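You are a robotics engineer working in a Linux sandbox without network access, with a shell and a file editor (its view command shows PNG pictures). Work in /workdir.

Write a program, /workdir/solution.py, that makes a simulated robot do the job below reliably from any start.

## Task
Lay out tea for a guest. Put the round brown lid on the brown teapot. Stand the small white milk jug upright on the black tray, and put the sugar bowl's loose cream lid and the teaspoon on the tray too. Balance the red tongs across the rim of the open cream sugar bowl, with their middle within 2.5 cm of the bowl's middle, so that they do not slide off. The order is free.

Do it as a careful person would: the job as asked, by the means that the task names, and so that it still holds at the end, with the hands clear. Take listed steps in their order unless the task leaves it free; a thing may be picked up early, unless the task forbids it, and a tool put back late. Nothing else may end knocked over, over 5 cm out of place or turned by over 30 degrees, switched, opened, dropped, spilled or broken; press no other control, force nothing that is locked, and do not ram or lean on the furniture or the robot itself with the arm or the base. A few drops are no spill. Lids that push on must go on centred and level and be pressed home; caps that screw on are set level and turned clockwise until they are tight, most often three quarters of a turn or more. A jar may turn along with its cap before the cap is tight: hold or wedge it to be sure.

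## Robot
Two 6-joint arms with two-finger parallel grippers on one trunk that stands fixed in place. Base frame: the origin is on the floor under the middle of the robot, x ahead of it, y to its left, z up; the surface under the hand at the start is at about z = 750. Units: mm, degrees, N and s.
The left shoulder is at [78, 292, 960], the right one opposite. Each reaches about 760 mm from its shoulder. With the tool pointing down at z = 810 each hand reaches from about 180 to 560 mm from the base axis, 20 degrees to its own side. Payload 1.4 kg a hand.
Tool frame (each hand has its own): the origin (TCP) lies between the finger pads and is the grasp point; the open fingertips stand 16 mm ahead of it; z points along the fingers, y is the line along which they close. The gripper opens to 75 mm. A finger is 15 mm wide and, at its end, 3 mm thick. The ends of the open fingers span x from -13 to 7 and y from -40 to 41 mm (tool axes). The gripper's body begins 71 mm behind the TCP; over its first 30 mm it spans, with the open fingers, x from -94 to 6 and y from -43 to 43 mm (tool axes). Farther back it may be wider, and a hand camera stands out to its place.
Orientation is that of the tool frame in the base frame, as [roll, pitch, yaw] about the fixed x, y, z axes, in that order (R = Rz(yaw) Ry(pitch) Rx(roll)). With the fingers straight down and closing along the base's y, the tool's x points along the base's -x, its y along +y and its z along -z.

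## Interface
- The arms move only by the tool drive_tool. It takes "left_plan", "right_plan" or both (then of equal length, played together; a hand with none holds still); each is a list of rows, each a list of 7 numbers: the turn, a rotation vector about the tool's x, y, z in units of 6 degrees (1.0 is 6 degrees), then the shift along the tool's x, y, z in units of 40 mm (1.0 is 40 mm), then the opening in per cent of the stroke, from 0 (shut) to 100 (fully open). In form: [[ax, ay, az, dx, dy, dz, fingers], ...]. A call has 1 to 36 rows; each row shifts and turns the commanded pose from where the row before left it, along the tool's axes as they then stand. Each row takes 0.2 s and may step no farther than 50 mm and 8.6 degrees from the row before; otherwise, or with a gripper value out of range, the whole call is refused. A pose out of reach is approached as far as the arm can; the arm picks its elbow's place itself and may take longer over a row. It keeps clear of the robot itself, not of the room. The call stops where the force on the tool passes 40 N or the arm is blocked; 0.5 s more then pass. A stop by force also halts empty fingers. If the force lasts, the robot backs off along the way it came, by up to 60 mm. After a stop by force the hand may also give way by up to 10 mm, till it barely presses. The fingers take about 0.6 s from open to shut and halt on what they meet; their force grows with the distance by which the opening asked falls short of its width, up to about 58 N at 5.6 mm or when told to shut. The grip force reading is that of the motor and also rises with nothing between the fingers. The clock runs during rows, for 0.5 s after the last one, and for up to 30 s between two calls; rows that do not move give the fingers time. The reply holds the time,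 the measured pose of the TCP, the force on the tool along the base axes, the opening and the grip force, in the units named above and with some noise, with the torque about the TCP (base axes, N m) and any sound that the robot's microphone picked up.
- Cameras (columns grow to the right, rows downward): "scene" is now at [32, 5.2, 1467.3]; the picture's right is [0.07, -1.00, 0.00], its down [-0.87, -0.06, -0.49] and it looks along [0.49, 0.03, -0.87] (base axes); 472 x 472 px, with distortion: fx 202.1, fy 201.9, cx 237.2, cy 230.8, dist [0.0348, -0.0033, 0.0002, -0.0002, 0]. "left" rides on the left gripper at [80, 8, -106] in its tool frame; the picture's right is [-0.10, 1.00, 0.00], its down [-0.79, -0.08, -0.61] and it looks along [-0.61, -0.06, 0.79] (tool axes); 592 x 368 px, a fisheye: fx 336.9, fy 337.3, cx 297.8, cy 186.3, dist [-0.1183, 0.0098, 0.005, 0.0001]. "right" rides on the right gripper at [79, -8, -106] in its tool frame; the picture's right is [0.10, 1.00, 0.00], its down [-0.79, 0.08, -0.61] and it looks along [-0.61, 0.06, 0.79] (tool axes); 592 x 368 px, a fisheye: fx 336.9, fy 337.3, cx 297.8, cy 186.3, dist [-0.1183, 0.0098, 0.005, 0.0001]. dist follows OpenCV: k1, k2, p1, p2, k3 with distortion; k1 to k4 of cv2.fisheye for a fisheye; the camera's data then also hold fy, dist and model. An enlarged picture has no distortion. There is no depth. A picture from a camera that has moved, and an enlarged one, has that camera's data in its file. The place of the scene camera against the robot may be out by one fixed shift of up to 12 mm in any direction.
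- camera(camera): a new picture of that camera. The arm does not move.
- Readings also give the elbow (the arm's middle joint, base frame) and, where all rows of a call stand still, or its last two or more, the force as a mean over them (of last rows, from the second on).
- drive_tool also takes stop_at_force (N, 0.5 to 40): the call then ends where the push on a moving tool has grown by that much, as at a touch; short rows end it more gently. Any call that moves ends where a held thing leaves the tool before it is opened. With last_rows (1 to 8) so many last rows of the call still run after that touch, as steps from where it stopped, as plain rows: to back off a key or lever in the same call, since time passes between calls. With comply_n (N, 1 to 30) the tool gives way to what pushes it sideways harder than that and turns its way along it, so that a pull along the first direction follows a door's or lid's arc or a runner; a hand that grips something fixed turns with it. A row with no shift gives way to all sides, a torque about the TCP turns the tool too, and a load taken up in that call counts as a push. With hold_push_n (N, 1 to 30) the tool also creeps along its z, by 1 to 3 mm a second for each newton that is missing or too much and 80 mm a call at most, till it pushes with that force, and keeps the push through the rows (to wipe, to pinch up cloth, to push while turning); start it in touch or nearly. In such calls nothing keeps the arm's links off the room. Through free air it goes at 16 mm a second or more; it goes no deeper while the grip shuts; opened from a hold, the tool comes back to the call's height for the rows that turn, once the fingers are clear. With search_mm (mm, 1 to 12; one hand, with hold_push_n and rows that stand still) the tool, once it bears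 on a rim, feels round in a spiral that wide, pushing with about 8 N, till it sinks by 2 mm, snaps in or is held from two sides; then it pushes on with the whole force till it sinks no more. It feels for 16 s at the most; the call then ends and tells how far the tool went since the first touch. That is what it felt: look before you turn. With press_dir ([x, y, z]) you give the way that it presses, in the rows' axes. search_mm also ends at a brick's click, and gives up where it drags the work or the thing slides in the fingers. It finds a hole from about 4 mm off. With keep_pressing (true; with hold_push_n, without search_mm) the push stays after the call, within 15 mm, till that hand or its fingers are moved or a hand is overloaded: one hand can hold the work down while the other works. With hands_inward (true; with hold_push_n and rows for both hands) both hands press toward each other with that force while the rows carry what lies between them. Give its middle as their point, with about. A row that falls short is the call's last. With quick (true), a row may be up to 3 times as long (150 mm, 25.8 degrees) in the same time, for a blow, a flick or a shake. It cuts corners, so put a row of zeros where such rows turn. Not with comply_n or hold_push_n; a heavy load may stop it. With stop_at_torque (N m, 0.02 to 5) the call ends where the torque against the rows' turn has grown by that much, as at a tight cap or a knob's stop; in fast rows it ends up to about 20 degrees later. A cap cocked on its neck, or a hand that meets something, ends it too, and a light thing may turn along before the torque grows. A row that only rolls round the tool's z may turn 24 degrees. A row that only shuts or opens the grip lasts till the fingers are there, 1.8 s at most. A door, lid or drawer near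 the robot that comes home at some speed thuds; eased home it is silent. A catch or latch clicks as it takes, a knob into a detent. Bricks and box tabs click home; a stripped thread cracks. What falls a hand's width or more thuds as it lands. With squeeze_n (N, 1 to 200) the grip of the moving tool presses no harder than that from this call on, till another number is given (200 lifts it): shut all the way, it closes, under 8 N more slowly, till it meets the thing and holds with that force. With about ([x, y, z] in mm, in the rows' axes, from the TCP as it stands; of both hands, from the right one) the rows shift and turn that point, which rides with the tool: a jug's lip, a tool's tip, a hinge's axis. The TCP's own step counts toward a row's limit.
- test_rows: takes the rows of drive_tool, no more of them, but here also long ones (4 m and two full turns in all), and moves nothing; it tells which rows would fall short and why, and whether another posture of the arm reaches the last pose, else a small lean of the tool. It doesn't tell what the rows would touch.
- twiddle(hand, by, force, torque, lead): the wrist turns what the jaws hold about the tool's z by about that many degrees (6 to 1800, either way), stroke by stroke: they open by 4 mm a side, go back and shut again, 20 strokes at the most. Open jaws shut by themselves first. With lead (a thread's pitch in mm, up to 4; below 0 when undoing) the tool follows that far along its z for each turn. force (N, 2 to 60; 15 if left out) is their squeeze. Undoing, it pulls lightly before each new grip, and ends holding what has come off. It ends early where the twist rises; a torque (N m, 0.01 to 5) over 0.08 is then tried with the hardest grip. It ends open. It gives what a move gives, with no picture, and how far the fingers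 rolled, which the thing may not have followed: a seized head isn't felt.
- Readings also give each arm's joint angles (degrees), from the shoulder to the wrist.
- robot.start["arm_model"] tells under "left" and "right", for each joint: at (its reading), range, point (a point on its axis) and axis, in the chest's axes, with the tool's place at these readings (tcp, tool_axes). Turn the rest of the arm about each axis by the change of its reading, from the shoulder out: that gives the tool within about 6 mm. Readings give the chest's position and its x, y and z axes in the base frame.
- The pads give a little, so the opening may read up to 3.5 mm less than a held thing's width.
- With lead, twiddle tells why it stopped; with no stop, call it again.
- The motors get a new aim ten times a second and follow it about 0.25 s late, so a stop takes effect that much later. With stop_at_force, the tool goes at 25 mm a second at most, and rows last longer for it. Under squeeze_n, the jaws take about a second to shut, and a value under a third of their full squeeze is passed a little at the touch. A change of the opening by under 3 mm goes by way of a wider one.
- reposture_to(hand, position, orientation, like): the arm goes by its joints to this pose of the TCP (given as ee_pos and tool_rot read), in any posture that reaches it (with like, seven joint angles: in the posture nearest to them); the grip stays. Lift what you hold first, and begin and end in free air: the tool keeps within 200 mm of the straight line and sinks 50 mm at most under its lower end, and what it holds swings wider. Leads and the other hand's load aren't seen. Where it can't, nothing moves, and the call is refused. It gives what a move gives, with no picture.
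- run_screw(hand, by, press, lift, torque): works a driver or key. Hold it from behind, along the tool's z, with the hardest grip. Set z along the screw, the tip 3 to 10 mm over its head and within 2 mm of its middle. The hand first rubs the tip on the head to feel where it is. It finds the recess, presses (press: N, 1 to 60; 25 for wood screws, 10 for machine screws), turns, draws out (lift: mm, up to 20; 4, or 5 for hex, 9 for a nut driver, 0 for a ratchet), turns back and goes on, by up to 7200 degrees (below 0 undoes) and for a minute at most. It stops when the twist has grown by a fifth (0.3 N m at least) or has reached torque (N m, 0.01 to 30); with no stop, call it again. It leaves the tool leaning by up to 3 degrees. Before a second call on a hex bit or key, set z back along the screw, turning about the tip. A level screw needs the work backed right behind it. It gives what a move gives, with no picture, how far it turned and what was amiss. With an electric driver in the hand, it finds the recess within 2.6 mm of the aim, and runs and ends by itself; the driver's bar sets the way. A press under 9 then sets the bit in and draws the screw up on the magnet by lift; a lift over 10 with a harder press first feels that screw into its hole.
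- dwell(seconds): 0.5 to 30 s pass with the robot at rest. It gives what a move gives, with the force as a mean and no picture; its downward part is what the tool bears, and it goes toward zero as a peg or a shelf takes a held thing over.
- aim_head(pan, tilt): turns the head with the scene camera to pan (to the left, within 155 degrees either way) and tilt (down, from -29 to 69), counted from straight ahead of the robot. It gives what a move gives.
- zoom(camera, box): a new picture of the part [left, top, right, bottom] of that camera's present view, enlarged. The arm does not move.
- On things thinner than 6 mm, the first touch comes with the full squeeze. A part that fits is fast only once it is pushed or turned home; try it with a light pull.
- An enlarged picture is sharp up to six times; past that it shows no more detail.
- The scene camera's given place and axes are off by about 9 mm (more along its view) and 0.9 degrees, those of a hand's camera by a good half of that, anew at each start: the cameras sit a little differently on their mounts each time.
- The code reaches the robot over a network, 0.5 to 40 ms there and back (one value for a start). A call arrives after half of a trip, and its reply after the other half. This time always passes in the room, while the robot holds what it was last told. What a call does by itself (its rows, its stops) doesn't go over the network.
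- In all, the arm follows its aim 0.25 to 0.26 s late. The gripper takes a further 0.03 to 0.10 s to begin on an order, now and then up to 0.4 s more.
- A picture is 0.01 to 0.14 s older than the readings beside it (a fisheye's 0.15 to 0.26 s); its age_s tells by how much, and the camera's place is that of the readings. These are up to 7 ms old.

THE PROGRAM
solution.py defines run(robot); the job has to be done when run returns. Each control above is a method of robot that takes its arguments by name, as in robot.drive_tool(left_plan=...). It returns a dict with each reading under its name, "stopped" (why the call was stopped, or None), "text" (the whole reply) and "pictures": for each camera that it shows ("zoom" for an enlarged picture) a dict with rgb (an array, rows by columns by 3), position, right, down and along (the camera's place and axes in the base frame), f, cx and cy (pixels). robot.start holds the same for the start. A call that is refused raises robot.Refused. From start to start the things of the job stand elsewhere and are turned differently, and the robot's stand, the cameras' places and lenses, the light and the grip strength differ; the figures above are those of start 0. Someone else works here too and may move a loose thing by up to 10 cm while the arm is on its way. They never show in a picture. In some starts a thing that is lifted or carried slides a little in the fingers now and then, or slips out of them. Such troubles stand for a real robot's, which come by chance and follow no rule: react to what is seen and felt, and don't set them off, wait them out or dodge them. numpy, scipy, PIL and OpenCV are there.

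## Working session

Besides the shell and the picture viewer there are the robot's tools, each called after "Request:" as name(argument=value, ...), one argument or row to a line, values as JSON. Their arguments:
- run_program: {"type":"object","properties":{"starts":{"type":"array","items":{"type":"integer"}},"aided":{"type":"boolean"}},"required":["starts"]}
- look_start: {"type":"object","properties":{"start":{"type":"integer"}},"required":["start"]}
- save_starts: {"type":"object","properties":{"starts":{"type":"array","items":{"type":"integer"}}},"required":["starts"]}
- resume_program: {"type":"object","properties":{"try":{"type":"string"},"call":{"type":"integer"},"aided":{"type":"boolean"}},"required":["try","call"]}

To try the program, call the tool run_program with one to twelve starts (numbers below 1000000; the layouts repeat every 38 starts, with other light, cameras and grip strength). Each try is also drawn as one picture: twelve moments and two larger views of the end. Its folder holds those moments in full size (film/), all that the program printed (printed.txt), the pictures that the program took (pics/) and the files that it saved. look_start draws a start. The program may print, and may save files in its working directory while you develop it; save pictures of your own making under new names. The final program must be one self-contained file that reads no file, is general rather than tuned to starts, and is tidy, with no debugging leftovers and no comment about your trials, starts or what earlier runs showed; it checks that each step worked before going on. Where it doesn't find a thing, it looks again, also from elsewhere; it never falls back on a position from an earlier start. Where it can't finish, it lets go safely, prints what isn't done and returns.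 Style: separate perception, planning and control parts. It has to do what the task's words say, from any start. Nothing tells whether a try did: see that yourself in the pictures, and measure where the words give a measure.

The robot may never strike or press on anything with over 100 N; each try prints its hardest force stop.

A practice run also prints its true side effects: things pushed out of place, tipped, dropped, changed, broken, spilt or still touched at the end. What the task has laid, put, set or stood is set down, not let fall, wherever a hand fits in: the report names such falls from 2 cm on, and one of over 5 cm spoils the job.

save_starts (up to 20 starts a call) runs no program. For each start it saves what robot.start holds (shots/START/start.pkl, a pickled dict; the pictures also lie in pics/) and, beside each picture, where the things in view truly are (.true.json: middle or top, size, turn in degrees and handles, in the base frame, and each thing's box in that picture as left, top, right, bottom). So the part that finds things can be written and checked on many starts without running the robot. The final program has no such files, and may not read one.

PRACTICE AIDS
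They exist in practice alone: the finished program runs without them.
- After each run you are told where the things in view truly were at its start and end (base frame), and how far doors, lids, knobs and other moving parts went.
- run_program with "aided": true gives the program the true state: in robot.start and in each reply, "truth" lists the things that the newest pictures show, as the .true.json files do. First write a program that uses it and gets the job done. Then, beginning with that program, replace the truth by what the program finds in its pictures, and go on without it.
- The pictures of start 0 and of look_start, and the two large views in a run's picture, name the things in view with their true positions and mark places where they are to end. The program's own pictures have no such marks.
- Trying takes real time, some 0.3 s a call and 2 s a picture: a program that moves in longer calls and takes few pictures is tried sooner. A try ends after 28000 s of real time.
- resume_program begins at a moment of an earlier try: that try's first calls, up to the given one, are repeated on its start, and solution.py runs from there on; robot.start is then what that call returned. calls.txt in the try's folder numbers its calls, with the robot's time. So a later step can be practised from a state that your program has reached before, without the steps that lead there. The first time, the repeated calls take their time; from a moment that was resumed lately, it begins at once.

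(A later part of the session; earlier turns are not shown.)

```bash
cd /workdir; cat parts/a_head.py parts/a_kin.py parts/b_view.py parts/c_rims.py
```

```text
"""Lay out tea for a guest with a two-armed robot.

The file has five parts: geometry, perception, calibration, planning and control; the job itself
comes last. Lengths are in mm and angles in degrees, in the robot's base frame unless stated.
"""
import copy
from contextlib import suppress
from dataclasses import dataclass, field, replace

import cv2
import numpy as np
from scipy.interpolate import CubicSpline
from scipy.spatial.transform import Rotation

# ======================================================================================
# Geometry
# ======================================================================================

HANDS = ('left', 'right')
DESK = 750.0
UP = np.array([0.0, 0.0, 1.0])


def vec(*values):
    return np.array(values, float)


def turn(rotvec):
    """Rotation matrix of a rotation vector in degrees."""
    return cv2.Rodrigues(np.radians(np.asarray(rotvec, float)))[0]


def rotvec_of(matrix):
    return np.degrees(Rotation.from_matrix(matrix).as_rotvec())


def yawed(angle):
    return turn([0.0, 0.0, angle])


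def heading(angle):
    """Level unit vector(s) at the given yaw."""
    a = np.radians(angle)
    return np.stack([np.cos(a), np.sin(a), 0 * a], -1)


def bearing(v):
    return np.degrees(np.arctan2(v[..., 1], v[..., 0]))


def wrap(angle):
    return (angle + 180.0) % 360.0 - 180.0


def level(v):
    return np.asarray(v, float) * [1.0, 1.0, 0.0]


def span(v):
    """Level length of vector(s)."""
    return np.hypot(v[..., 0], v[..., 1])


def pointing(yaw, pitch):
    """Tool axes with the fingers `pitch` off straight down towards `yaw`, closing level."""
    yaw, pitch = np.broadcast_arrays(np.radians(yaw), np.radians(pitch))
    cy, sy, cp, sp = np.cos(yaw), np.sin(yaw), np.cos(pitch), np.sin(pitch)
    return np.stack([np.stack([-cp * cy, -cp * sy, -sp], -1),
                     np.stack([-sy, cy, 0 * cy], -1),
                     np.stack([sp * cy, sp * sy, -cp], -1)], -1)


@dataclass
class Pose:
    """A place `p` and axes `R` (as columns)."""
    p: np.ndarray
    R: np.ndarray

    def __matmul__(self, other):
        return Pose(self.p + self.R @ other.p, self.R @ other.R)

    def inverse(self):
        return Pose(-self.R.T @ self.p, self.R.T)

    def apply(self, points):
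        return np.asarray(points) @ self.R.T + self.p

    def local(self, points):
        return (np.asarray(points) - self.p) @ self.R

    def shifted(self, by):
        return Pose(self.p + by, self.R)

    def angle_to(self, other):
        return np.linalg.norm(rotvec_of(self.R.T @ other.R))

    def toward(self, other, share):
        return Pose(self.p + share * (other.p - self.p), turn(share * rotvec_of(other.R @ self.R.T)) @ self.R)


STILL = Pose(np.zeros(3), np.eye(3))


# ---- The arms: joints are base, shoulder, elbow, wrist pitch, wrist side and roll ----

SHOULDERS = {'left': vec(60, 300, 960), 'right': vec(60, -300, 960)}
SHOULDER_OUT, UPPER_ARM, FOREARM, WRIST_LINK = 20.0, 264.0, vec(245, 60), 74.0
WRIST_TO_TCP = vec(44, 0, 166.3)


def joints_for(hand, p, R):
    """Joint angles for TCP places and axes (any number), and by how many mm the arm could stretch further."""
    wrist = p - R @ WRIST_TO_TCP - SHOULDERS[hand]
    base = bearing(wrist)
    out, z = heading(base), R[..., 2]
    pitch = np.arctan2((z * out).sum(-1), -z[..., 2])
    side = np.arcsin(np.clip((z * heading(base + 90)).sum(-1), -1, 1))
    ahead = np.cos(pitch)[..., None] * out + np.sin(pitch)[..., None] * UP
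    roll = np.arctan2(-(R[..., 1] * ahead).sum(-1), -(R[..., 0] * ahead).sum(-1))
    r, h = span(wrist) - SHOULDER_OUT - WRIST_LINK * np.sin(pitch), wrist[..., 2] + WRIST_LINK * np.cos(pitch)
    a, b, d = UPPER_ARM, np.hypot(*FOREARM), np.hypot(r, h)
    bend = np.arccos(np.clip((d * d - a * a - b * b) / (2 * a * b), -1, 1))
    shoulder = np.arctan2(r, h) - np.arctan2(b * np.sin(bend), a + b * np.cos(bend))
    elbow = bend + np.arctan2(FOREARM[1], FOREARM[0])
    angles = [np.radians(base), shoulder, elbow, np.pi - pitch - shoulder - elbow, side, roll]
    return np.degrees(np.stack(angles, -1)), a + b - d


def pose_at(hand, joints):
    """The TCP's pose at the given joint angles."""
    base, shoulder, elbow, wrist, side, roll = joints
    slants = np.radians(np.cumsum([90, shoulder - 90, elbow, -90, 90 + wrist]))
    lengths = vec(SHOULDER_OUT, UPPER_ARM, *FOREARM, WRIST_LINK)
    R = pointing(base, 180 - shoulder - elbow - wrist) @ turn([-side, 0, 0]) @ turn([0, 0, -roll])
    return Pose(SHOULDERS[hand] + lengths @ np.sin(slants) * heading(base) + lengths @ np.cos(slants) * UP
                + R @ WRIST_TO_TCP, R)


# ======================================================================================
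# Perception
# ======================================================================================

class View:
    """A picture with its camera: projects points, casts rays and holds derived images."""

    def __init__(self, picture):
        self.rgb = np.asarray(picture['rgb'], np.float32)
        u, _, v = np.linalg.svd(np.c_[picture['right'], picture['down'], picture['along']])
        self.pose = Pose(vec(*picture['position']), u @ v)
        self.focal = vec(picture['f'], picture.get('fy', picture['f']))
        self.centre = vec(picture['cx'], picture['cy'])
        self.dist = picture.get('dist')
        self.fisheye = picture.get('model') == 'fisheye'
        self.valid = np.ones(self.rgb.shape[:2], bool)
        self.layers = {}

    def seen_from(self, pose):
        """The same picture, taken to be seen from another camera pose."""
        other = copy.copy(self)
        other.pose = pose
        return other

    def project(self, points):
        q = self.pose.local(points)
        x, y, z, k = q[..., 0], q[..., 1], q[..., 2], self.dist
        if self.fisheye:
            r = np.hypot(x, y)
            t = np.minimum(np.arctan2(r, z), 1.6)
            scale = t * (1 + k[0] * t**2 + k[1] * t**4 + k[2] * t**6 + k[3] * t**8) / np.maximum(r, 1e-9)
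            u, v = x * scale, y * scale
        else:
            u, v = x / np.maximum(z, 1.0), y / np.maximum(z, 1.0)
            if k is not None:
                r2 = np.minimum(u * u + v * v, 5.0)
                scale = 1 + k[0] * r2 + k[1] * r2**2 + k[4] * r2**3
                u, v = (u * scale + 2 * k[2] * u * v + k[3] * (r2 + 2 * u * u),
                        v * scale + k[2] * (r2 + 2 * v * v) + 2 * k[3] * u * v)
        return np.stack([u, v], -1) * self.focal + self.centre

    def rays(self, pixels):
        n, k = (np.atleast_2d(pixels) - self.centre) / self.focal, self.dist
        if self.fisheye:
            r = np.linalg.norm(n, axis=1)
            t = r.copy()
            for _ in range(20):
                t = r / (1 + k[0] * t**2 + k[1] * t**4 + k[2] * t**6 + k[3] * t**8)
            d = np.c_[n * (np.sin(t) / np.maximum(r, 1e-9))[:, None], np.cos(t)]
        else:
            if k is not None:
                n = cv2.undistortPoints(n[:, None], np.eye(3), np.array(k))[:, 0]
            d = np.c_[n, np.ones(len(n))]
        return d / np.linalg.norm(d, axis=1)[:, None] @ self.pose.R.T

    def at_height(self, pixels, z):
        d = self.rays(pixels)
        return self.pose.p + d * ((z - self.pose.p[2]) / d[:, 2])[:, None]

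    def shows(self, pixels, border=1):
        height, width = self.valid.shape
        u, v = pixels[..., 0], pixels[..., 1]
        inside = (u >= border) & (u <= width - 1 - border) & (v >= border) & (v <= height - 1 - border)
        return inside & self.valid[np.clip(v, 0, height - 1).astype(int), np.clip(u, 0, width - 1).astype(int)]

    def layer(self, name):
        """One colour feature as an image, on a log scale on which the desk is about zero."""
        if name not in self.layers:
            self.layers[name] = np.ascontiguousarray(LAYERS[name](self), np.float32)
        return self.layers[name]

    def values(self, name, points):
        """A layer's values at 3D points; NaN where they are out of view."""
        pixels = self.project(points)
        return np.where(self.shows(pixels), sample(self.layer(name), pixels), np.nan)

    def without(self, layer):
        """The same view with the places where a layer is high marked as not valid."""
        other = copy.copy(self)
        other.valid = self.valid & (cv2.dilate(self.layer(layer), np.ones((7, 7))) < 0.5)
        return other


def sample(image, pixels):
    grid = np.clip(pixels, -9, 9999).astype(np.float32).reshape(-1, pixels.shape[-2], 2)
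    found = cv2.remap(image, grid[..., 0], grid[..., 1], cv2.INTER_LINEAR, borderMode=cv2.BORDER_REPLICATE)
    return found.reshape(pixels.shape[:-1] + image.shape[2:])


def blur(image, sigma):
    return cv2.GaussianBlur(image, (0, 0), sigma)


def log_colour(view):
    """Log colour relative to the desk, which is the commonest of the brighter colours."""
    pixels = view.rgb[view.valid][::7]
    desk = np.median(pixels[pixels.sum(1) >= np.percentile(pixels.sum(1), 45)], 0)
    return np.log((blur(view.rgb, 0.8) / desk + 0.07) / 1.07)


def glints(view):
    """Where a small highlight on something dark is near."""
    light, patch = view.layer('light'), cv2.getStructuringElement(cv2.MORPH_ELLIPSE, (13, 13))
    ground = cv2.morphologyEx(light, cv2.MORPH_OPEN, patch)
    return cv2.dilate(ramp(light - ground, 0.4, 0.9) * ramp(light, -0.6, -0.1) * ramp(ground, -0.4, -0.7), patch)


def edge_directions(view, faint):
    """Edges as (cos, sin) of twice their normal's angle, at most of unit length; `faint` ones get half that."""
    dy, dx = np.gradient(view.layer('colour'), axis=(0, 1))
    dx, dy = (np.dstack([d / 1.7, 1.15 * (d - d.mean(2, keepdims=True))]) for d in (dx, dy))
    xx, yy, xy = (blur((a * b).sum(2), 1.0) for a, b in ((dx, dx), (dy, dy), (dx, dy)))
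    return np.dstack([xx - yy, 2 * xy]) / (xx + yy + faint**2)[..., None] * view.valid[..., None]


LAYERS = {
    'colour': log_colour,
    'light': lambda v: np.log(np.exp(v.layer('colour')).mean(2)),
    'dark': lambda v: -v.layer('light'),
    'red': lambda v: v.layer('colour')[..., 0] - v.layer('colour')[..., 1],
    'blue': lambda v: v.layer('colour')[..., 2] - v.layer('colour')[..., 0],
    'brown': lambda v: ramp(v.layer('red'), 0.15, 0.3) * ramp(v.layer('blue'), -0.25, -0.45),
    'scarlet': lambda v: ramp(v.layer('red'), 0.6, 1.1),
    'black': lambda v: ramp(v.layer('light'), -0.8, -1.4),
    'china': lambda v: ramp(v.layer('blue'), 0.03, 0.15) + 0.5 * ramp(v.layer('light'), 0.0, 0.3),
    'edges': lambda v: edge_directions(v, 0.02),
    'bold edges': lambda v: edge_directions(v, 0.08),
    'glint': glints,
}


def ramp(x, zero, one):
    return np.clip((x - zero) / (one - zero), 0.0, 1.0)


def plan_view(views, eye, x_range, y_range, step=1.0, z=DESK):
    """Redraw views that share one eye as if it looked straight down; a pixel is `step` mm at height z."""
    xs, ys = np.arange(x_range[1], x_range[0], -step), np.arange(y_range[1], y_range[0], -step)
    grid = np.stack(np.broadcast_arrays(xs[:, None], ys[None, :], z), -1)
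    total, weight = np.zeros(grid.shape, np.float32), np.zeros(grid.shape[:2], np.float32)
    for view in views:
        pixels = view.project(grid)
        size = vec(*view.rgb.shape[1::-1])
        inward = np.minimum(pixels, size - pixels).min(-1)
        w = view.shows(pixels) * np.clip(inward / 20, 0.01, 1) * (view.focal[0] / 200) ** 4
        total += w[..., None] * sample(view.rgb, pixels)
        weight += w
    plan = View(dict(rgb=total / np.maximum(weight, 1e-9)[..., None], position=eye,
                     right=[0, -1, 0], down=[-1, 0, 0], along=[0, 0, -1], f=(eye[2] - z) / step,
                     cx=(ys[0] - eye[1]) / step, cy=(xs[0] - eye[0]) / step))
    plan.valid = weight > 0
    return plan


def match_exposure(tile, overview):
    """Scale an enlarged picture's colours to those of the whole picture."""
    height, width = tile.rgb.shape[:2]
    pixels = np.stack(np.meshgrid(np.arange(4.0, width, 8), np.arange(4.0, height, 8)), -1)
    there = overview.project(tile.pose.p + 1000 * tile.rays(pixels.reshape(-1, 2))).reshape(pixels.shape)
    own = sample(blur(tile.rgb, 3), pixels).reshape(-1, 3)
    other = sample(overview.rgb, there).reshape(-1, 3)
    good = (np.minimum(own, other).min(1) > 25) & (np.maximum(own, other).max(1) < 240)
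    if good.sum() > 50:
        tile.rgb = tile.rgb * np.median(other[good] / own[good], 0)


# ---- Round things are found and measured by their outlines ----

TEAPOT, POT_LID, JUG, BOWL_LID, BOWL, TONGS, SPOON, TRAY = (
    'teapot', 'teapot lid', 'milk jug', 'sugar bowl lid', 'sugar bowl', 'tongs', 'teaspoon', 'tray')


@dataclass(frozen=True)
class Ring:
    """The outer (side 1) or inner (side -1) outline of a ring-shaped bead; `layer` is higher inside it."""
    radius: float
    tube: float
    height: float
    side: int = 1
    layer: str = 'light'


RIMS = {
    POT_LID: (Ring(33.9, 2.5, 7.8, 1, 'red'),),
    BOWL_LID: (Ring(36.8, 2.3, 7.9),),
    TEAPOT: (Ring(33.7, 1.4, 89.3, -1, 'dark'),),
    BOWL: (Ring(37.2, 1.7, 63.3, -1, 'dark'), Ring(37.0, 1.7, 63.3)),
    JUG: (Ring(29.8, 1.4, 98.6, -1, 'dark'), Ring(29.3, 1.4, 98.6)),
}
LIDS = (POT_LID, BOWL_LID)
# The lids' knobs and the jug's foot.
BEADS = {POT_LID: (Ring(3.3, 6.0, 34.0),), BOWL_LID: (Ring(3.8, 5.7, 30.3),), JUG: (Ring(28.0, 3.0, 3.0),)}
# Heights and radii of each round thing's flank.
FLANKS = {
    POT_LID: ((10.5, 13, 16, 18.5, 20), (34.6, 29.7, 23.4, 15, 7)),
    BOWL_LID: ((10, 12, 14, 16, 17), (38, 32, 24, 15, 7)),
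    TEAPOT: ((5, 15, 27, 39, 51, 63, 73, 81, 85), (41.9, 48.3, 55.1, 58.3, 58.3, 55.4, 52, 47.3, 42.5)),
    BOWL: ((8, 18, 28, 38, 48, 59), (35, 41.2, 44.4, 43.9, 41.4, 39.3)),
    JUG: ((8, 20, 32, 44, 56, 68, 80, 94), (31.5, 35, 37.5, 36.8, 34.2, 31.3, 29.6, 30)),
}
ROUND = heading(np.arange(0.0, 360.0, 5.0))


def unit(v):
    return v / (np.linalg.norm(v, axis=-1, keepdims=True) + 1e-9)


def ring_contour(ring, eye):
    """Where sight lines from an eye graze a ring, and the normals there; all in the thing's frame."""
    around = ROUND if ring.radius > 10 else ROUND[::3]
    circle = ring.radius * around + ring.height * UP
    sight = circle - eye
    normals = unit(np.abs(sight[:, 2:]) * around - np.sign(sight[:, 2:]) * (sight * around).sum(1, keepdims=True) * UP)
    return circle + ring.side * ring.tube * normals, normals


def flank_contour(flank, eye):
    profile = CubicSpline(*flank)
    z = np.linspace(flank[0][0], flank[0][-1], 26)
    radius, slope = profile(z), profile(z, 1)
    cosine = (radius - slope * (z - eye[2])) / span(eye)
    grazed = np.tile(np.abs(cosine) < 1, 2)
    angle = np.degrees(np.arccos(np.clip(cosine, -1, 1)))
    around = heading(bearing(eye) + np.r_[angle, -angle])[grazed]
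    z, radius, slope = (np.tile(a, 2)[grazed, None] for a in (z, radius, slope))
    return radius * around + z * UP, unit(around - slope * UP)


def hidden_by(name, pose, eye, points, margin):
    """Which points a round thing's body, grown by `margin`, hides from an eye."""
    (heights, radii), rim = FLANKS[name], RIMS[name][0]
    if name in LIDS:
        heights, radii = (0, 6, 6.5, *heights, 40), (32, 32, rim.radius + rim.tube, *radii, 7)
    probes = pose.local(points + np.arange(2, 130, 1.5)[:, None, None] * unit(eye - points))
    outside = np.maximum(np.maximum(heights[0] - probes[..., 2], probes[..., 2] - heights[-1]),
                         span(probes) - np.interp(probes[..., 2], heights, radii))
    return outside.min(0) < margin


def contours(view, name, pose, close, before=()):
    """A round thing's outlines as (layer, points, normals) in its own frame.

    From afar these are its rims. From close by they are all its outlines that neither the thing itself nor the
    (name, pose) pairs in `before` hide, and they may be lighter or darker than their background.
    """
    eye = pose.local(view.pose.p)
    if not close:
        return [(ring.layer, *ring_contour(ring, eye)) for ring in RIMS[name]]
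    parts = [ring_contour(ring, eye) for ring in RIMS[name] + BEADS.get(name, ())] + [flank_contour(FLANKS[name], eye)]
    points, normals = map(np.concatenate, zip(*parts))
    hidden = hidden_by(name, pose, view.pose.p, pose.apply(points), -1.0)
    for other in before:
        hidden |= hidden_by(*other, view.pose.p, pose.apply(points), 1.5)
    return [('colour', points[~hidden], normals[~hidden])]


def drawn(view, pose, points, normals):
    """The pixels of contour points and their normals in the picture."""
    pixels = view.project(pose.apply(points))
    return pixels, unit(view.project(pose.apply(points + 0.1 * normals)) - pixels)


def outline(view, ring, pose):
    return drawn(view, pose, *ring_contour(ring, pose.local(view.pose.p)))


def trace(view, layer, pixels, normals, reach):
    """The offsets along their normals of the steps in the picture near some pixels; NaN where there is none."""
    steps = np.arange(-reach - 1, reach + 1.01, 0.5)
    probes = pixels[:, None] + steps[None, :, None] * normals[:, None]
    along = normals[:, None, ::-1] * [1, -1]
    sideways = (-1.5, 0, 1.5) if layer == 'colour' else (0,)
    profile = np.mean([sample(view.layer(layer), probes + side * along) for side in sideways], 0)
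    fall = profile[:, :-2] - profile[:, 2:]
    if layer == 'colour':
        fall = np.sqrt((fall**2).mean(-1) + 4 * fall.var(-1))
    best = np.argmax(fall * np.exp(-0.5 * (steps[1:-1] / reach) ** 2), 1)
    rows, inner = np.arange(len(fall)), np.clip(best, 1, fall.shape[1] - 2)
    before, peak, after = fall[rows, inner - 1], fall[rows, inner], fall[rows, inner + 1]
    fine = np.clip(0.5 * (before - after) / np.minimum(before - 2 * peak + after, -1e-6), -1, 1)
    good = view.shows(probes).all(1) & (best == inner) & (peak > 0.015)
    return np.where(good, steps[1:-1][inner] + 0.5 * fine, np.nan)


@dataclass
class Sighting:
    """A round thing as measured in one view, and the share of its outlines that the picture bears out."""
    pose: Pose
    support: float


def fit_round(view, name, guess, rise=0.0, lean=0.0, close=False, before=()):
    """Fit a round thing's pose to its outlines; `rise` (mm) and `lean` (degrees) say how far those may differ."""
    pivot = RIMS[name][0].height * UP
    spread = vec(20.0, 20.0, max(rise, 0.01), max(lean, 0.01), max(lean, 0.01))

    def posed(x):
        x = x * spread
        R = guess.R @ turn([x[3], x[4], 0.0])
        return Pose(guess.apply(pivot + x[:3]) - R @ pivot, R)

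    def gaps(x):
        return ((view.project(posed(x).apply(points)) - found) * across).sum(1)

    x = np.zeros(5)
    for reach in (5, 3, 2):
        traced = []
        for layer, points, normals in contours(view, name, posed(x), close, before):
            pixels, across = drawn(view, posed(x), points, normals)
            traced.append((points, across, pixels + trace(view, layer, pixels, across, reach)[:, None] * across))
        points, across, found = map(np.concatenate, zip(*traced))
        count, good = len(points), np.isfinite(found[:, 0])
        points, across, found = points[good], across[good], found[good]
        for _ in range(4):
            miss = gaps(x)
            slope = np.stack([gaps(x + 0.01 * e) - miss for e in np.eye(5)], 1) / 0.01
            weight = 2 / (1 + (miss / (0.3 * reach)) ** 2)
            x -= np.linalg.solve(slope.T * weight @ slope + np.eye(5), slope.T @ (weight * miss) + x)
    return Sighting(posed(x), (np.abs(gaps(x)) < 0.9).sum() / count)


def edge_weights(view, pose, points, normals):
    """What an image of edge directions holds where its edges run along an outline."""
    x, y = drawn(view, pose, points, normals)[1].T
    return np.c_[x * x - y * y, 2 * x * y]


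def weighted_mean(view, image, points, weights):
    """The mean of an image times weights over points (..., n, 3); it counts for less where few are in view."""
    pixels = view.project(points)
    shown = view.shows(pixels)
    values = (sample(image, pixels).reshape(*shown.shape, -1) * weights).sum(-1)
    return (values * shown).sum(-1) / np.maximum(shown.sum(-1), 0.6 * len(weights))


def agreement(view, name, pose, before=(), shifts=np.zeros((1, 3)), spread=0.5):
    """How well a close view's edges run along a round thing's outlines, up to 1, for each shift of the thing."""
    _, points, normals = contours(view, name, pose, True, before)[0]
    return weighted_mean(view, blur(view.layer('edges'), spread), pose.apply(points) + shifts[:, None],
                         edge_weights(view, pose, points, normals))


def sight_close(view, name, guess, reach, rise=4.0, lean=0.5, before=()):
    """The best sighting of a round thing within `reach` mm of a guess in a hand view."""
    steps = np.arange(-reach, reach + 0.1, 2.0)
    shifts = block(steps, steps, np.arange(-1.5 * rise, 1.5 * rise + 0.1, 2))
    votes = agreement(view, name, guess, before, shifts, 2.0) - 0.016 * (shifts[:, 2] / max(rise, 1)) ** 2
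    found = []
    for _ in range(3):
        shift = shifts[votes.argmax()]
        votes[np.linalg.norm(shifts - shift, axis=1) < 7] = -1
        pose = fit_round(view, name, guess.shifted(shift), rise, lean, True, before).pose
        found.append(Sighting(pose, agreement(view, name, pose, before)[0]))
    return max(found, key=lambda seen: seen.support)


def slopes(view, layer):
    """Directions in which a layer falls, as two images of at most unit length."""
    key = 'slopes ' + layer
    if key not in view.layers:
        dy, dx = np.gradient(blur(view.layer(layer), 1.2))
        length = np.hypot(dx, dy) + 0.012
        view.layers[key] = np.stack([-dx, -dy]) / length * view.valid
    return view.layers[key]


def rim_votes(view, name, pose, reach=None):
    """How well the rim fits, from -1 to 1, when shifted by whole pixels; the middle is the unshifted rim.

    With no `reach` the result is as large as the picture and holds the fit of a rim centred on each pixel.
    """
    votes = 0.0
    for ring in RIMS[name]:
        pixels, normals = outline(view, ring, pose)
        middle = np.round(view.project(pose.apply(ring.height * UP))).astype(int)
        offsets = np.clip(np.round(pixels).astype(int) - middle, -300, 300)
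        half = np.abs(offsets).max()
        for image, weights in zip(slopes(view, ring.layer), normals.T):
            kernel = np.zeros((2 * half + 1,) * 2, np.float32)
            np.add.at(kernel, (offsets[:, 1] + half, offsets[:, 0] + half), weights / len(ROUND) / len(RIMS[name]))
            if reach is None:
                votes = votes + cv2.filter2D(image, -1, kernel, borderType=cv2.BORDER_CONSTANT)
            else:
                size = 2 * (reach + half) + 1
                shift = np.float32([[1, 0, reach + half - middle[0]], [0, 1, reach + half - middle[1]]])
                votes = votes + cv2.matchTemplate(cv2.warpAffine(image, shift, (size, size)), kernel, cv2.TM_CCORR)
    return votes


def peaks(image, count, apart):
    """The pixels of the highest values, at least `apart` pixels from each other."""
    image, found = image.copy(), []
    for _ in range(count):
        pixel = cv2.minMaxLoc(image)[3]
        found.append(vec(*pixel))
        cv2.circle(image, pixel, apart, -9.0, -1)
    return found


def standing(x, y, z=DESK, yaw=0.0):
    return Pose(vec(x, y, z), yawed(yaw))


def rim_centre(name, pose):
    return pose.apply(RIMS[name][0].height * UP)


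def disc_colour(view, pose, height, inner, outer):
    """Median light, red and blue over a ring-shaped patch of a thing."""
    points = pose.apply(np.linspace(inner, outer, 6)[:, None, None] * ROUND[::2] + height * UP)
    return vec(*[np.nanmedian(np.r_[view.values(name, points).ravel(), 0]) for name in ('light', 'red', 'blue')])


# Lowest and highest light, red and blue inside each rim.
RIM_COLOURS = {
    POT_LID: ((-1.25, 0.23, -1.0), (-0.3, 0.5, -0.45)),
    BOWL_LID: ((0.05, -0.15, 0.02), (0.8, 0.03, 0.25)),
    TEAPOT: ((-3.0, 0.1, -1.2), (-1.6, 0.9, -0.1)),
    BOWL: ((-1.1, -0.12, -0.2), (0.0, 0.08, 0.3)),
    JUG: ((-1.2, -0.12, 0.04), (-0.1, 0.04, 0.35)),
}


def has_colour(view, name, pose, height):
    lowest, highest = RIM_COLOURS[name]
    colour = disc_colour(view, pose, height, 8, RIMS[name][0].radius - 7)
    return np.all(colour > lowest) and np.all(colour < highest)


def find_round(plan, name, others=()):
    """The likeliest pose of a round thing anywhere on the desk in a plan view, but not at one of `others`; or None."""
    height = RIMS[name][0].height
    votes = rim_votes(plan, name, standing(*plan.pose.p[:2]))
    best, best_score = None, 0.38
    for pixel in peaks(votes, 12, 20):
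        pose = standing(*plan.at_height(pixel, DESK + height)[0, :2])
        if has_colour(plan, name, pose, height) and all(span(pose.p - other.p) > 45 for other in others):
            pose = fit_round(plan, name, pose).pose
            score = agreement(plan, name, pose, spread=1.0)[0]
            if score > best_score:
                best, best_score = standing(*pose.p[:2]), score
    return best
```

```bash
cd /workdir; cat parts/e_hand.py parts/e_scene.py parts/h_control.py
```

```text
# ---- The gripper in its own camera ----

FULL_GAP = 75.0
PAD = vec(0, 0, 10)
FINGER_APEXES = np.array([(5.7, -39.3, 16.0), (5.7, 39.3, 16.0)])
# Sections of a finger: z, least and greatest x, and thickness.
FINGER = np.array([(16, -6, 6.5, 3), (0, -21, 6.5, 7.5), (-20, -40, 6.5, 13), (-40, -68, 6.5, 19), (-62, -94, 7, 26)], float)


def finger_points(gap, sign):
    """Points along the edges of one finger, in tool axes."""
    z = np.r_[16:-63:-6.0]
    low, high, thick = (np.interp(-z, -FINGER[:, 0], FINGER[:, i]) for i in (1, 2, 3))
    return np.concatenate([np.c_[x, sign * (gap / 2 + y + 0 * z), z] for x in (low, high) for y in (0, thick)])


def hide_gripper(view, mount, gap):
    """Mark the fingers, the gripper's body and the lens's dark corners as not valid in a hand view."""
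    own = view.seen_from(mount)
    height, width = view.valid.shape
    mask = np.zeros((height, width), np.uint8)
    body = np.concatenate([line((x, -70, -62), (x, 70, -62), 9) for x in (7, -94)])
    for part in (finger_points(gap, -1), finger_points(gap, 1), body):
        cv2.fillConvexPoly(mask, cv2.convexHull(np.round(own.project(part)).astype(np.int32)), 1)
    u, v = np.meshgrid(np.arange(width), np.arange(height))
    view.valid = (cv2.dilate(mask, np.ones((7, 7))) == 0) & (np.hypot(u - view.centre[0], v - view.centre[1]) < 315)


def find_mount(views, mount):
    """The camera's place in tool axes, from where the open fingertips show in several of its pictures."""
    brightest = np.max([view.rgb.mean(2) for view in views], 0)
    own = views[0].seen_from(mount)
    across, offsets = [], []
    for apex in FINGER_APEXES:
        corner = own.project(apex) - 36
        grid = corner + np.stack(np.meshgrid(np.arange(0, 72, 0.25), np.arange(0, 84, 0.25)), -1)
        patch = sample(brightest, grid)
        dark = patch < (np.percentile(patch, 4) + np.percentile(patch, 70)) / 2
        labels = cv2.connectedComponents(dark.astype(np.uint8))[1]
        finger = labels == np.argmax(np.bincount(labels[-1][dark[-1]], minlength=2))
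        top = np.argmax(finger.any(1))
        ray = own.rays(vec(grid[top:top + 4][finger[top:top + 4]][:, 0].mean(), grid[top, 0, 1]))[0]
        across.append(np.eye(3) - np.outer(ray, ray))
        offsets.append(across[-1] @ apex)
    place = np.linalg.lstsq(np.concatenate(across), np.concatenate(offsets), rcond=None)[0]
    miss = np.linalg.norm(np.concatenate(across) @ place - np.concatenate(offsets))
    return Pose(place, mount.R) if miss < 2.0 and np.linalg.norm(place - mount.p) < 28 else None


# ---- The whole desk ----

POT_LID_SEAT = 84.0
TONGS_SEAT = 59.0
# The middle of the tongs in their own frame, and the height at which each flat thing shows best.
TONGS_MIDDLE = vec(-3, 4, 0)
SEEN_AT = {JUG: 98.6, BOWL_LID: 8.0, POT_LID: 8.0, SPOON: 8.0, TONGS: 17.0}


def on_tray(tray, points, margin=0.0):
    return bool(np.all(np.abs(tray.local(points)[..., :2]) < TRAY_HALF - 4 - margin))


def at_level(view, name, pose, z):
    """The pose of a thing seen at `pose` if it truly stands at height z."""
    x, y, _ = view.at_height(view.project(pose.apply(SEEN_AT[name] * UP)), z + SEEN_AT[name])[0]
    return Pose(vec(x, y, z), pose.R)


def lid_on(teapot):
    return standing(*teapot.apply(POT_LID_SEAT * UP))


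def still_at(plan, name, guess, reach=12, before=()):
    """The pose of a round thing that a plan view shows near a guess, or None."""
    seen = guess and sight_close(plan, name, guess, reach, 0.0, 0.0, before)
    return standing(*seen.pose.p) if seen and seen.support > 0.55 else None


def find_teapot(plan, known):
    """The teapot's pose and whether its lid is on it; the pose is None if it isn't found."""
    if pose := find_round(plan, TEAPOT):
        return pose, False
    blobs = [standing(*plan.at_height(pixel, DESK + 55)[0, :2]) for pixel in peaks(blur(plan.layer('brown'), 25), 2, 90)]
    for guess in [known] * bool(known) + blobs:
        pose = still_at(plan, TEAPOT, guess, 20, [(POT_LID, lid_on(guess))])
        if pose and has_colour(plan, POT_LID, lid_on(pose), 8):
            return pose, True
    return None, False


def desk_outline(plan):
    """The convex outline, in pixels, of the largest desk-coloured patch of a plan view."""
    plain = plan.valid & (plan.layer('light') > -0.45) & (np.abs(plan.layer('red')) < 0.12) & (np.abs(plan.layer('blue')) < 0.2)
    patches = cv2.findContours(cv2.erode(plain.astype(np.uint8), np.ones((7, 7))), cv2.RETR_EXTERNAL, cv2.CHAIN_APPROX_SIMPLE)[0]
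    return cv2.convexHull(max(patches, key=cv2.contourArea, default=np.zeros((1, 1, 2), np.int32)))


def find_spoon(plan, things, known, doubts, least):
    """The likeliest spoon that scores at least `least`, or None.

    It lies on the desk or the tray, clear of the other things, with like ground on both sides. The place
    where it last was speaks for it; the places in `doubts`, which a close look has shown empty, against it.
    """
    others, desk, best = obstacles(things, TRAY), desk_outline(plan), None
    found = STENCILS[SPOON].search(plan, DESK, np.arange(0, 360, 5.0), count=10)
    if known:
        found.append(STENCILS[SPOON].refine(plan, at_level(plan, SPOON, known, DESK), 20, 12))
    for pose, score in found:
        ground = [np.nan_to_num(plan.values('light', pose.apply(line((-60, y, 0), (10, y, 0), 15)))) for y in (-10, 10)]
        score -= 0.3 * min(abs(np.median(ground[0] - ground[1])), 1)
        score += 0.15 * bool(known and span(pose.p - known.p) < 25)
        score -= 0.2 * sum(span(pose.p - place) < 25 for place in doubts)
        lies = (cv2.pointPolygonTest(desk, plan.project(pose.p).tolist(), True) > 8
                or (TRAY in things and on_tray(things[TRAY], pose.p)))
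        if score > least and lies and clearance(pose.apply(line((-60, 0, 0), (60, 0, 0), 13)), others) > -2:
            best, least = pose, score
    dbg('  spoon', least)
    return best


def find_tongs(plan, things):
    pose, score = STENCILS[TONGS].search(plan, DESK, np.arange(0, 360, 7.5))[0]
    if score < 0.35:
        return None
    raised = at_level(plan, TONGS, pose, DESK + TONGS_SEAT)
    if BOWL in things and span(raised.p - things[BOWL].p) < 55:
        pose, score = STENCILS[TONGS].refine(plan, raised, 12, 5)
    dbg('  tongs', score)
    return pose


def read_desk(plan, known, doubts, least):
    """The poses of all things of the job that a plan view shows; `known` tells where they last were."""
    things, plain = {}, plan.without('scarlet')
    tray, score = STENCILS[TRAY].search(plan, DESK, np.arange(0, 180, 4.0), shrink=4)[0]
    if score > 0.55:
        things[TRAY] = tray
    for name in (BOWL, JUG, BOWL_LID):
        others = [pose for other, pose in things.items() if pose and other != TRAY]
        things[name] = still_at(plain, name, known.get(name)) or find_round(plain, name, others)
    things[TEAPOT], covered = find_teapot(plan, known.get(TEAPOT))
    things[POT_LID] = lid_on(things[TEAPOT]) if covered else find_round(plan, POT_LID)
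    things = {name: pose for name, pose in things.items() if pose}
    for name, yaw_of in ((TEAPOT, yaw_of_teapot), (JUG, yaw_of_jug)):
        if name in things:
            things[name] = standing(*things[name].p, yaw_of(plan, things[name].p))
    if tongs := find_tongs(plan, things):
        things[TONGS] = tongs
    if spoon := find_spoon(plan, things, known.get(SPOON), doubts, least):
        things[SPOON] = spoon
    for name in SEEN_AT.keys() & things.keys():
        if TRAY in things and things[name].p[2] < TRAY_FLOOR and on_tray(tray, things[name].p):
            things[name] = at_level(plan, name, things[name], TRAY_FLOOR)
    return things


def bare_places(plan):
    """Places on the near part of the desk round which a plan view shows nothing but the desk."""
    places = block(np.arange(300, 541, 30), np.arange(-150, 301, 30), [DESK])
    patch = np.r_[25 * ROUND[::6], 50 * ROUND[::3], 75 * ROUND[::2]] + places[:, None]
    odd = sum(np.abs(plan.values(layer, patch)) > limit for layer, limit in (('light', 0.6), ('red', 0.12), ('blue', 0.2)))
    return places[(odd > 0).mean(1) < 0.05]


# ---- Close looks ----

def sight_perched(view, teapot):
    """The lid as it lies on the teapot: seated, or else tipped into the opening on one side."""
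    seat = lid_on(teapot)
    guesses = [seat] + [Pose(seat.p + 4 * UP, turn(16 * axis)) for axis in ROUND[::9]]
    return max((sight_close(view, POT_LID, guess, 12, 4.0, 4.0) for guess in guesses), key=lambda seen: seen.support)


def locate(view, name, things, reach, before=()):
    """The pose of a thing within about `reach` mm of its known place in a hand view, or None."""
    guess = things[name]
    if support_of(name, guess.p[2]) == TEAPOT:
        seen = sight_perched(view, things[TEAPOT])
        return seen.pose if seen.support > 0.45 else None
    if name in RIMS:
        seen = sight_close(view.without('scarlet'), name, guess, reach, 4.0, 0.5, before)
        pose = guess.shifted(rim_centre(name, seen.pose) - rim_centre(name, guess))
        dbg('  locate', name, seen.support, pose.p - guess.p, seen.pose.R[:2, 2])
        return pose if seen.support > 0.45 else None
    x, y, z = guess.p
    plan = plan_view([view], view.pose.p, (x - 130, x + 130), (y - 130, y + 130), z=z + SEEN_AT[name])
    plan.valid = cv2.erode(plan.valid.astype(np.uint8), np.ones((5, 5))) > 0
    pose, score = STENCILS[name].refine(plan, guess, reach, reach / 7)
    dbg('  locate', name, score, pose.p - guess.p, wrap(bearing(pose.R[:, 0]) - bearing(guess.R[:, 0])))
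    return pose if score > (0.4 if name == SPOON else 0.3) else None


def lid_is_seated(view, teapot):
    """Whether a hand view shows the lid level and, across the line of sight, where it sits on the teapot."""
    lid = sight_perched(view, teapot)
    pot = sight_close(view, TEAPOT, teapot, 10, 3.0, 0.5, [(POT_LID, lid.pose)])
    centre = rim_centre(POT_LID, lid.pose)
    off = np.cross(centre - rim_centre(POT_LID, lid_on(pot.pose)), unit(centre - view.pose.p))
    tilt = np.degrees(np.arccos(lid.pose.R[2, 2]))
    dbg('  check lid', lid.support, tilt, pot.support, np.linalg.norm(off))
    return bool(lid.support > 0.45 and tilt < 5 and np.linalg.norm(off) < 7)


def tray_is_at(view, tray, place, before):
    """Whether the tray's sides near a place are where expected, as far as the things in `before` leave them in view."""
    brightness = blur(view.rgb.mean(2), 2)
    for outward in heading(vec(0, 90, 180, 270)):
        edge = (outward + np.linspace(-0.8, 0.8, 17)[:, None] * np.cross(UP, outward)) * [*TRAY_HALF, 0]
        probes = tray.apply(edge + vec(-20 * outward + 10 * UP, 20 * outward, 20 * outward + 20 * UP)[:, None])
        pixels = view.project(probes)
        shown = view.shows(pixels).all(0) & (span(tray.apply(edge) - place) < 150)
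        for other in before:
            shown &= ~hidden_by(*other, view.pose.p, probes.reshape(-1, 3), 4.0).reshape(3, -1).any(0)
        inside, *outside = sample(brightness, pixels)[:, shown]
        dbg('  tray', shown.sum(), np.sum(np.max(outside, 0) > 1.5 * inside + 8))
        if shown.sum() > 4 and np.mean(np.max(outside, 0) > 1.5 * inside + 8) < 0.3:
            return False
    return True


# ---- Things in the hand; views and poses are in tool axes ----

def pivoted(held, angle):
    """A held thing's pose once it has turned between the pads."""
    R = turn([0, angle, 0])
    return Pose(PAD - R @ PAD, R) @ held


def round_in_hand(view, name, held):
    """How a round thing sits in the hand now; as before if the view doesn't tell."""
    sightings = {angle: sight_close(view, name, pivoted(held, angle), 10, 5.0, 5.0) for angle in range(-24, 25, 8)}
    seen = sightings[max(sightings, key=lambda angle: sightings[angle].support - 0.005 * abs(angle))]
    dbg('  held', seen.support, seen.pose.apply(GRIPS[name].point), 'tilt', rotvec_of(seen.pose.R @ held.R.T))
    return seen.pose if seen.support > 0.45 else held


def tongs_in_hand(view, first, held):
    """How the squeezed tongs sit in the hand now, given the view and their pose from when they were grasped."""
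    def red_along(view, pose):
        pixels = view.project(pose.apply(strip))
        red = ramp(sample(view.layer('red'), pixels).max(0), 0.4, 0.75)
        return np.where(pixels[..., 1].min(0) > 0, red, np.nan)

    def slid(angle, x, z):
        return pivoted(held, angle).shifted(vec(x, 0, z))

    strip = block(np.arange(-120, 121, 1.5), np.arange(-12, 13, 2), [18]).reshape(13, -1, 3)
    red, best = red_along(first, held), np.zeros(3)
    for step in (3, 1):
        slides = best + step * block(np.arange(-12, 13), np.arange(-4, 5), np.arange(-2, 4))
        misfits = vec(*[np.nanmean((red_along(view, slid(*slide)) - red) ** 2) for slide in slides])
        best = slides[np.argmin(misfits + slides**2 @ [2e-5, 1e-4, 2e-4])]
    dbg('  held', best, misfits.min())
    return slid(*best)


# ======================================================================================
# Control
# ======================================================================================

class Setback(Exception):
    """A step did not go as planned; the desk is to be looked at afresh."""


class Motors:
    """Turns paths into drive rows and keeps track of what each hand was last told. Poses are as the motors read them."""

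    def __init__(self, robot):
        self.robot = robot
        self.state = robot.start
        self.aim = {hand: self.reading(hand) for hand in HANDS}
        self.opening = dict.fromkeys(HANDS, FULL_GAP)

    def reading(self, hand):
        R = Rotation.from_euler('xyz', self.state[hand + '_tool_rot'], degrees=True).as_matrix()
        return Pose(vec(*self.state[hand + '_ee_pos']), R)

    def gap(self, hand):
        return self.state[hand + '_finger_gap']

    def give(self, hand):
        """How far the hand is from its command."""
        return self.reading(hand).p - self.aim[hand].p

    def row(self, change, opening):
        return [*(rotvec_of(change.R) / 6).tolist(), *(change.p / 40).tolist(), 100 * min(opening / FULL_GAP, 1.0)]

    def rows(self, hand, path, step):
        rows, now = [], self.aim[hand]
        for goal in path:
            count = int(np.ceil(max(np.linalg.norm(goal.p - now.p) / step, now.angle_to(goal) / min(7.5, step / 3), 1e-6)))
            for left in range(count, 0, -1):
                after = now.toward(goal, 1 / left)
                rows.append(self.row(now.inverse() @ after, self.opening[hand]))
                now = after
        return rows

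    def drive(self, paths, step=40.0, **options):
        """Move hands through poses, at most `step` mm a row. True if nothing cut the move short."""
        plans = {hand: self.rows(hand, path, step) for hand, path in paths.items()}
        length = max(map(len, plans.values()))
        for hand, rows in plans.items():
            rows += [self.row(STILL, self.opening[hand])] * (length - len(rows))
        for first in range(0, length, 36):
            self.state = self.robot.drive_tool(**{hand + '_plan': rows[first:first + 36]
                                                  for hand, rows in plans.items()}, **options)
            if self.state['stopped'] or 'short by' in self.state['text']:
                dbg('      stop:', self.state['stopped'] or self.state['text'][self.state['text'].index('short by') - 100:][:250])
                self.aim.update({hand: self.reading(hand) for hand in paths})
                return False
        self.aim.update({hand: path[-1] for hand, path in paths.items()})
        return True

    def shut(self, hand, force):
        self.opening[hand] = 0.0
        self.drive({hand: [self.aim[hand]]}, squeeze_n=force)

    def open(self, hand, gap):
        """Open the fingers gently, so that a springy thing doesn't jump."""
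        gaps = np.r_[np.linspace(self.gap(hand) + 4, gap, 5), gap]
        self.opening[hand] = gap
        self.state = self.robot.drive_tool(**{hand + '_plan': [self.row(STILL, float(g)) for g in gaps]})

    def wait(self):
        self.state = self.robot.dwell(seconds=0.5)


# How far friction alone may hold a sinking hand above its command.
FREE_GIVE = 8.0
PARKED = {'left': Pose(vec(220, 480, 1000), pointing(45, 0)), 'right': Pose(vec(220, -480, 1000), pointing(-45, 0))}


class Arm:
    """One arm, moved in true coordinates. While it holds a thing, `load` is its name and `held` its pose in tool axes."""

    def __init__(self, motors, hand):
        self.motors, self.hand = motors, hand
        self.model = ArmModel(hand)
        self.load = self.held = None

    def where(self):
        return self.model.true(self.motors.reading(self.hand))

    def drive(self, path, step, **options):
        whole = self.motors.drive({self.hand: path}, step, **options)
        self.check_load()
        return whole

    def check_load(self):
        if self.load:
            name, (least, most) = self.load, GRIPS[self.load].held
            if not least < self.motors.gap(self.hand) < most:
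                self.load = None
                raise Setback('the %s is not in the hand (%.0f mm between the fingers)' % (name, self.motors.gap(self.hand)))

    def follow(self, path, step):
        """Move through poses, allowing for as much sag as the arm has now."""
        sag = max(-self.motors.give(self.hand)[2], 0) * bool(self.load)
        if not self.drive([self.model.reading_for(pose).shifted(sag * UP) for pose in path], step):
            raise Setback('the %s arm was stopped' % self.hand)

    def swing(self, reading):
        """Go round the shoulder to a pose, high above the things."""
        p, R = sweep(self.hand, self.motors.aim[self.hand], reading, 0, 7)
        self.drive([Pose(*pose) for pose in zip(p[1:], R[1:])], 40)

    def travel(self, goal, things):
        """Move the empty hand to a place over a pose; where its reach allows, higher than anything may stand."""
        for solids in (np.r_[obstacles(things), ANYWHERE], obstacles(things)):
            if way := route(self.hand, self.where(), goal, hand_points(FULL_GAP), solids, 35):
                return self.follow(way[1][:-1:2], 45)
        raise Setback('there is no way for the %s hand' % self.hand)

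    def withdraw(self, things):
        try:
            self.travel(self.model.true(PARKED[self.hand]), things)
        except Setback:
            self.rise(max(960 - self.where().p[2], 0))
            self.swing(PARKED[self.hand])

    def nudge(self, want, down, gain=0.7):
        """One small step down that also steers towards a reading. Returns how far the hand sank."""
        now, aim = self.motors.reading(self.hand), self.motors.aim[self.hand]
        dbg('    nudge', want.p - now.p, now.p - aim.p, down, self.motors.state[self.hand + '_wrist_force'])
        twist = turn(0.7 * gain * rotvec_of(want.R @ now.R.T))
        step = Pose(aim.p + gain * level(want.p - now.p) - down * UP, twist @ aim.R)
        if span(aim.p - now.p) > 25 or not self.drive([step], 15):
            raise Setback('the %s hand met something' % self.hand)
        return now.p[2] - self.motors.reading(self.hand).p[2]

    def approach(self, goal, tolerance, step):
        """Get over a pose and to its height in small steps, making up for the joints' give as it shows.

        The joints are soft, so a touch shows as the hand falling behind its command.
        """
        want, behind = self.model.reading_for(goal), -6.0
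        for _ in range(30):
            miss = self.motors.reading(self.hand).p - want.p
            stuck = behind > 11 and self.motors.give(self.hand)[2] > FREE_GIVE
            if stuck or (span(miss) < tolerance and -3 < miss[2] < 1.5 * tolerance):
                break
            down = np.clip(0.8 * miss[2], -step, step * (span(miss) < 2 * tolerance + 1))
            sunk = self.nudge(want, down)
            behind = 0.0 if sunk > down / 2 > 1 else behind + down - sunk
        if np.linalg.norm(self.motors.reading(self.hand).p - want.p) > 2 * tolerance + 5:
            raise Setback('the %s hand could not get there' % self.hand)

    def creep(self, goal, step=4.0):
        """Lower the hand, steering it over a pose, till it bears lightly on something. Returns its height over the pose.

        Friction too holds the hand back for a moment, so it has to fall further behind where no touch is expected.
        """
        want, behind = self.model.reading_for(goal), -6.0
        for _ in range(40):
            above, give = self.motors.reading(self.hand).p[2] - want.p[2], self.motors.give(self.hand)
            touches = behind > 4 if above < 5 else behind > 9 and give[2] > FREE_GIVE
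            if touches or span(give) > 16 or above < -14:
                break
            sunk = self.nudge(want, step, 0.7 * (behind < 4))
            behind = 0.0 if sunk > step / 2 else behind + step - sunk
        return self.where().p[2] - goal.p[2]

    def relax(self):
        """Stop pressing, without moving."""
        now, aim = self.motors.reading(self.hand), self.motors.aim[self.hand]
        self.drive([Pose(vec(*now.p[:2], max(aim.p[2], now.p[2])), aim.R)], 15)

    def rise(self, by):
        """Go straight up: steered at first, while the joints' friction turns round and things are still near."""
        goal = self.where().shifted(by * UP)
        with suppress(Setback):
            self.approach(self.where().shifted(min(by, 24) * UP), 4, 7)
        self.drive([self.motors.aim[self.hand].shifted(max(goal.p[2] - self.where().p[2], 0) * UP)], 15)

    def grasp(self, name, pose):
        self.held = gripped(name, self.where(), pose)
        self.motors.shut(self.hand, 30)
        dbg('gap', self.motors.gap(self.hand))
        self.load = name
        self.check_load()

    def let_go(self):
        self.relax()
        gap, self.load = GRIPS[self.load].gap, None
        self.motors.open(self.hand, gap)


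# Middles and half widths of the enlarged pictures that cover the desk.
TILES = [(310, y, 215) for y in (-390, -90, 210, 510)] + [(640, y, 225) for y in (-300, 0, 280, 540)]
DESK_AREA = (130, 900), (-560, 720)


class Cameras:
    """Takes pictures and turns them into views from where the cameras truly are."""

    def __init__(self, robot, motors):
        self.robot, self.motors = robot, motors
        self.head = np.zeros(6)
        self.mounts = {hand: motors.reading(hand).inverse() @ View(robot.start['pictures'][hand]).pose for hand in HANDS}

    def desk(self):
        """A plan view of the whole desk from the head."""
        whole = View(self.robot.camera(camera='scene')['pictures']['scene'])
        views, size = [whole], vec(*whole.rgb.shape[1::-1])
        for x, y, half in TILES:
            half *= whole.focal[0] / np.linalg.norm(vec(x, y, DESK) - whole.pose.p)
            middle = np.clip(whole.project(vec(x, y, DESK)), half + 1, size - half - 1)
            box = np.r_[middle - half, middle + half].tolist()
            views.append(View(self.robot.zoom(camera='scene', box=box)['pictures']['zoom']))
            match_exposure(views[-1], whole)
        camera = corrected(whole.pose, self.head)
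        return plan_view([view.seen_from(camera) for view in views], camera.p, *DESK_AREA)

    def raw_look(self, hand):
        self.motors.wait()
        return Look(hand, self.motors.reading(hand), View(self.robot.camera(camera=hand)['pictures'][hand]))

    def look(self, arm):
        look = self.raw_look(arm.hand)
        hide_gripper(look.view, arm.model.mount, self.motors.gap(arm.hand))
        return look.view.seen_from(arm.model.camera(look.reading))


def in_tool_axes(view, arm):
    return view.seen_from(arm.where().inverse() @ view.pose)
```

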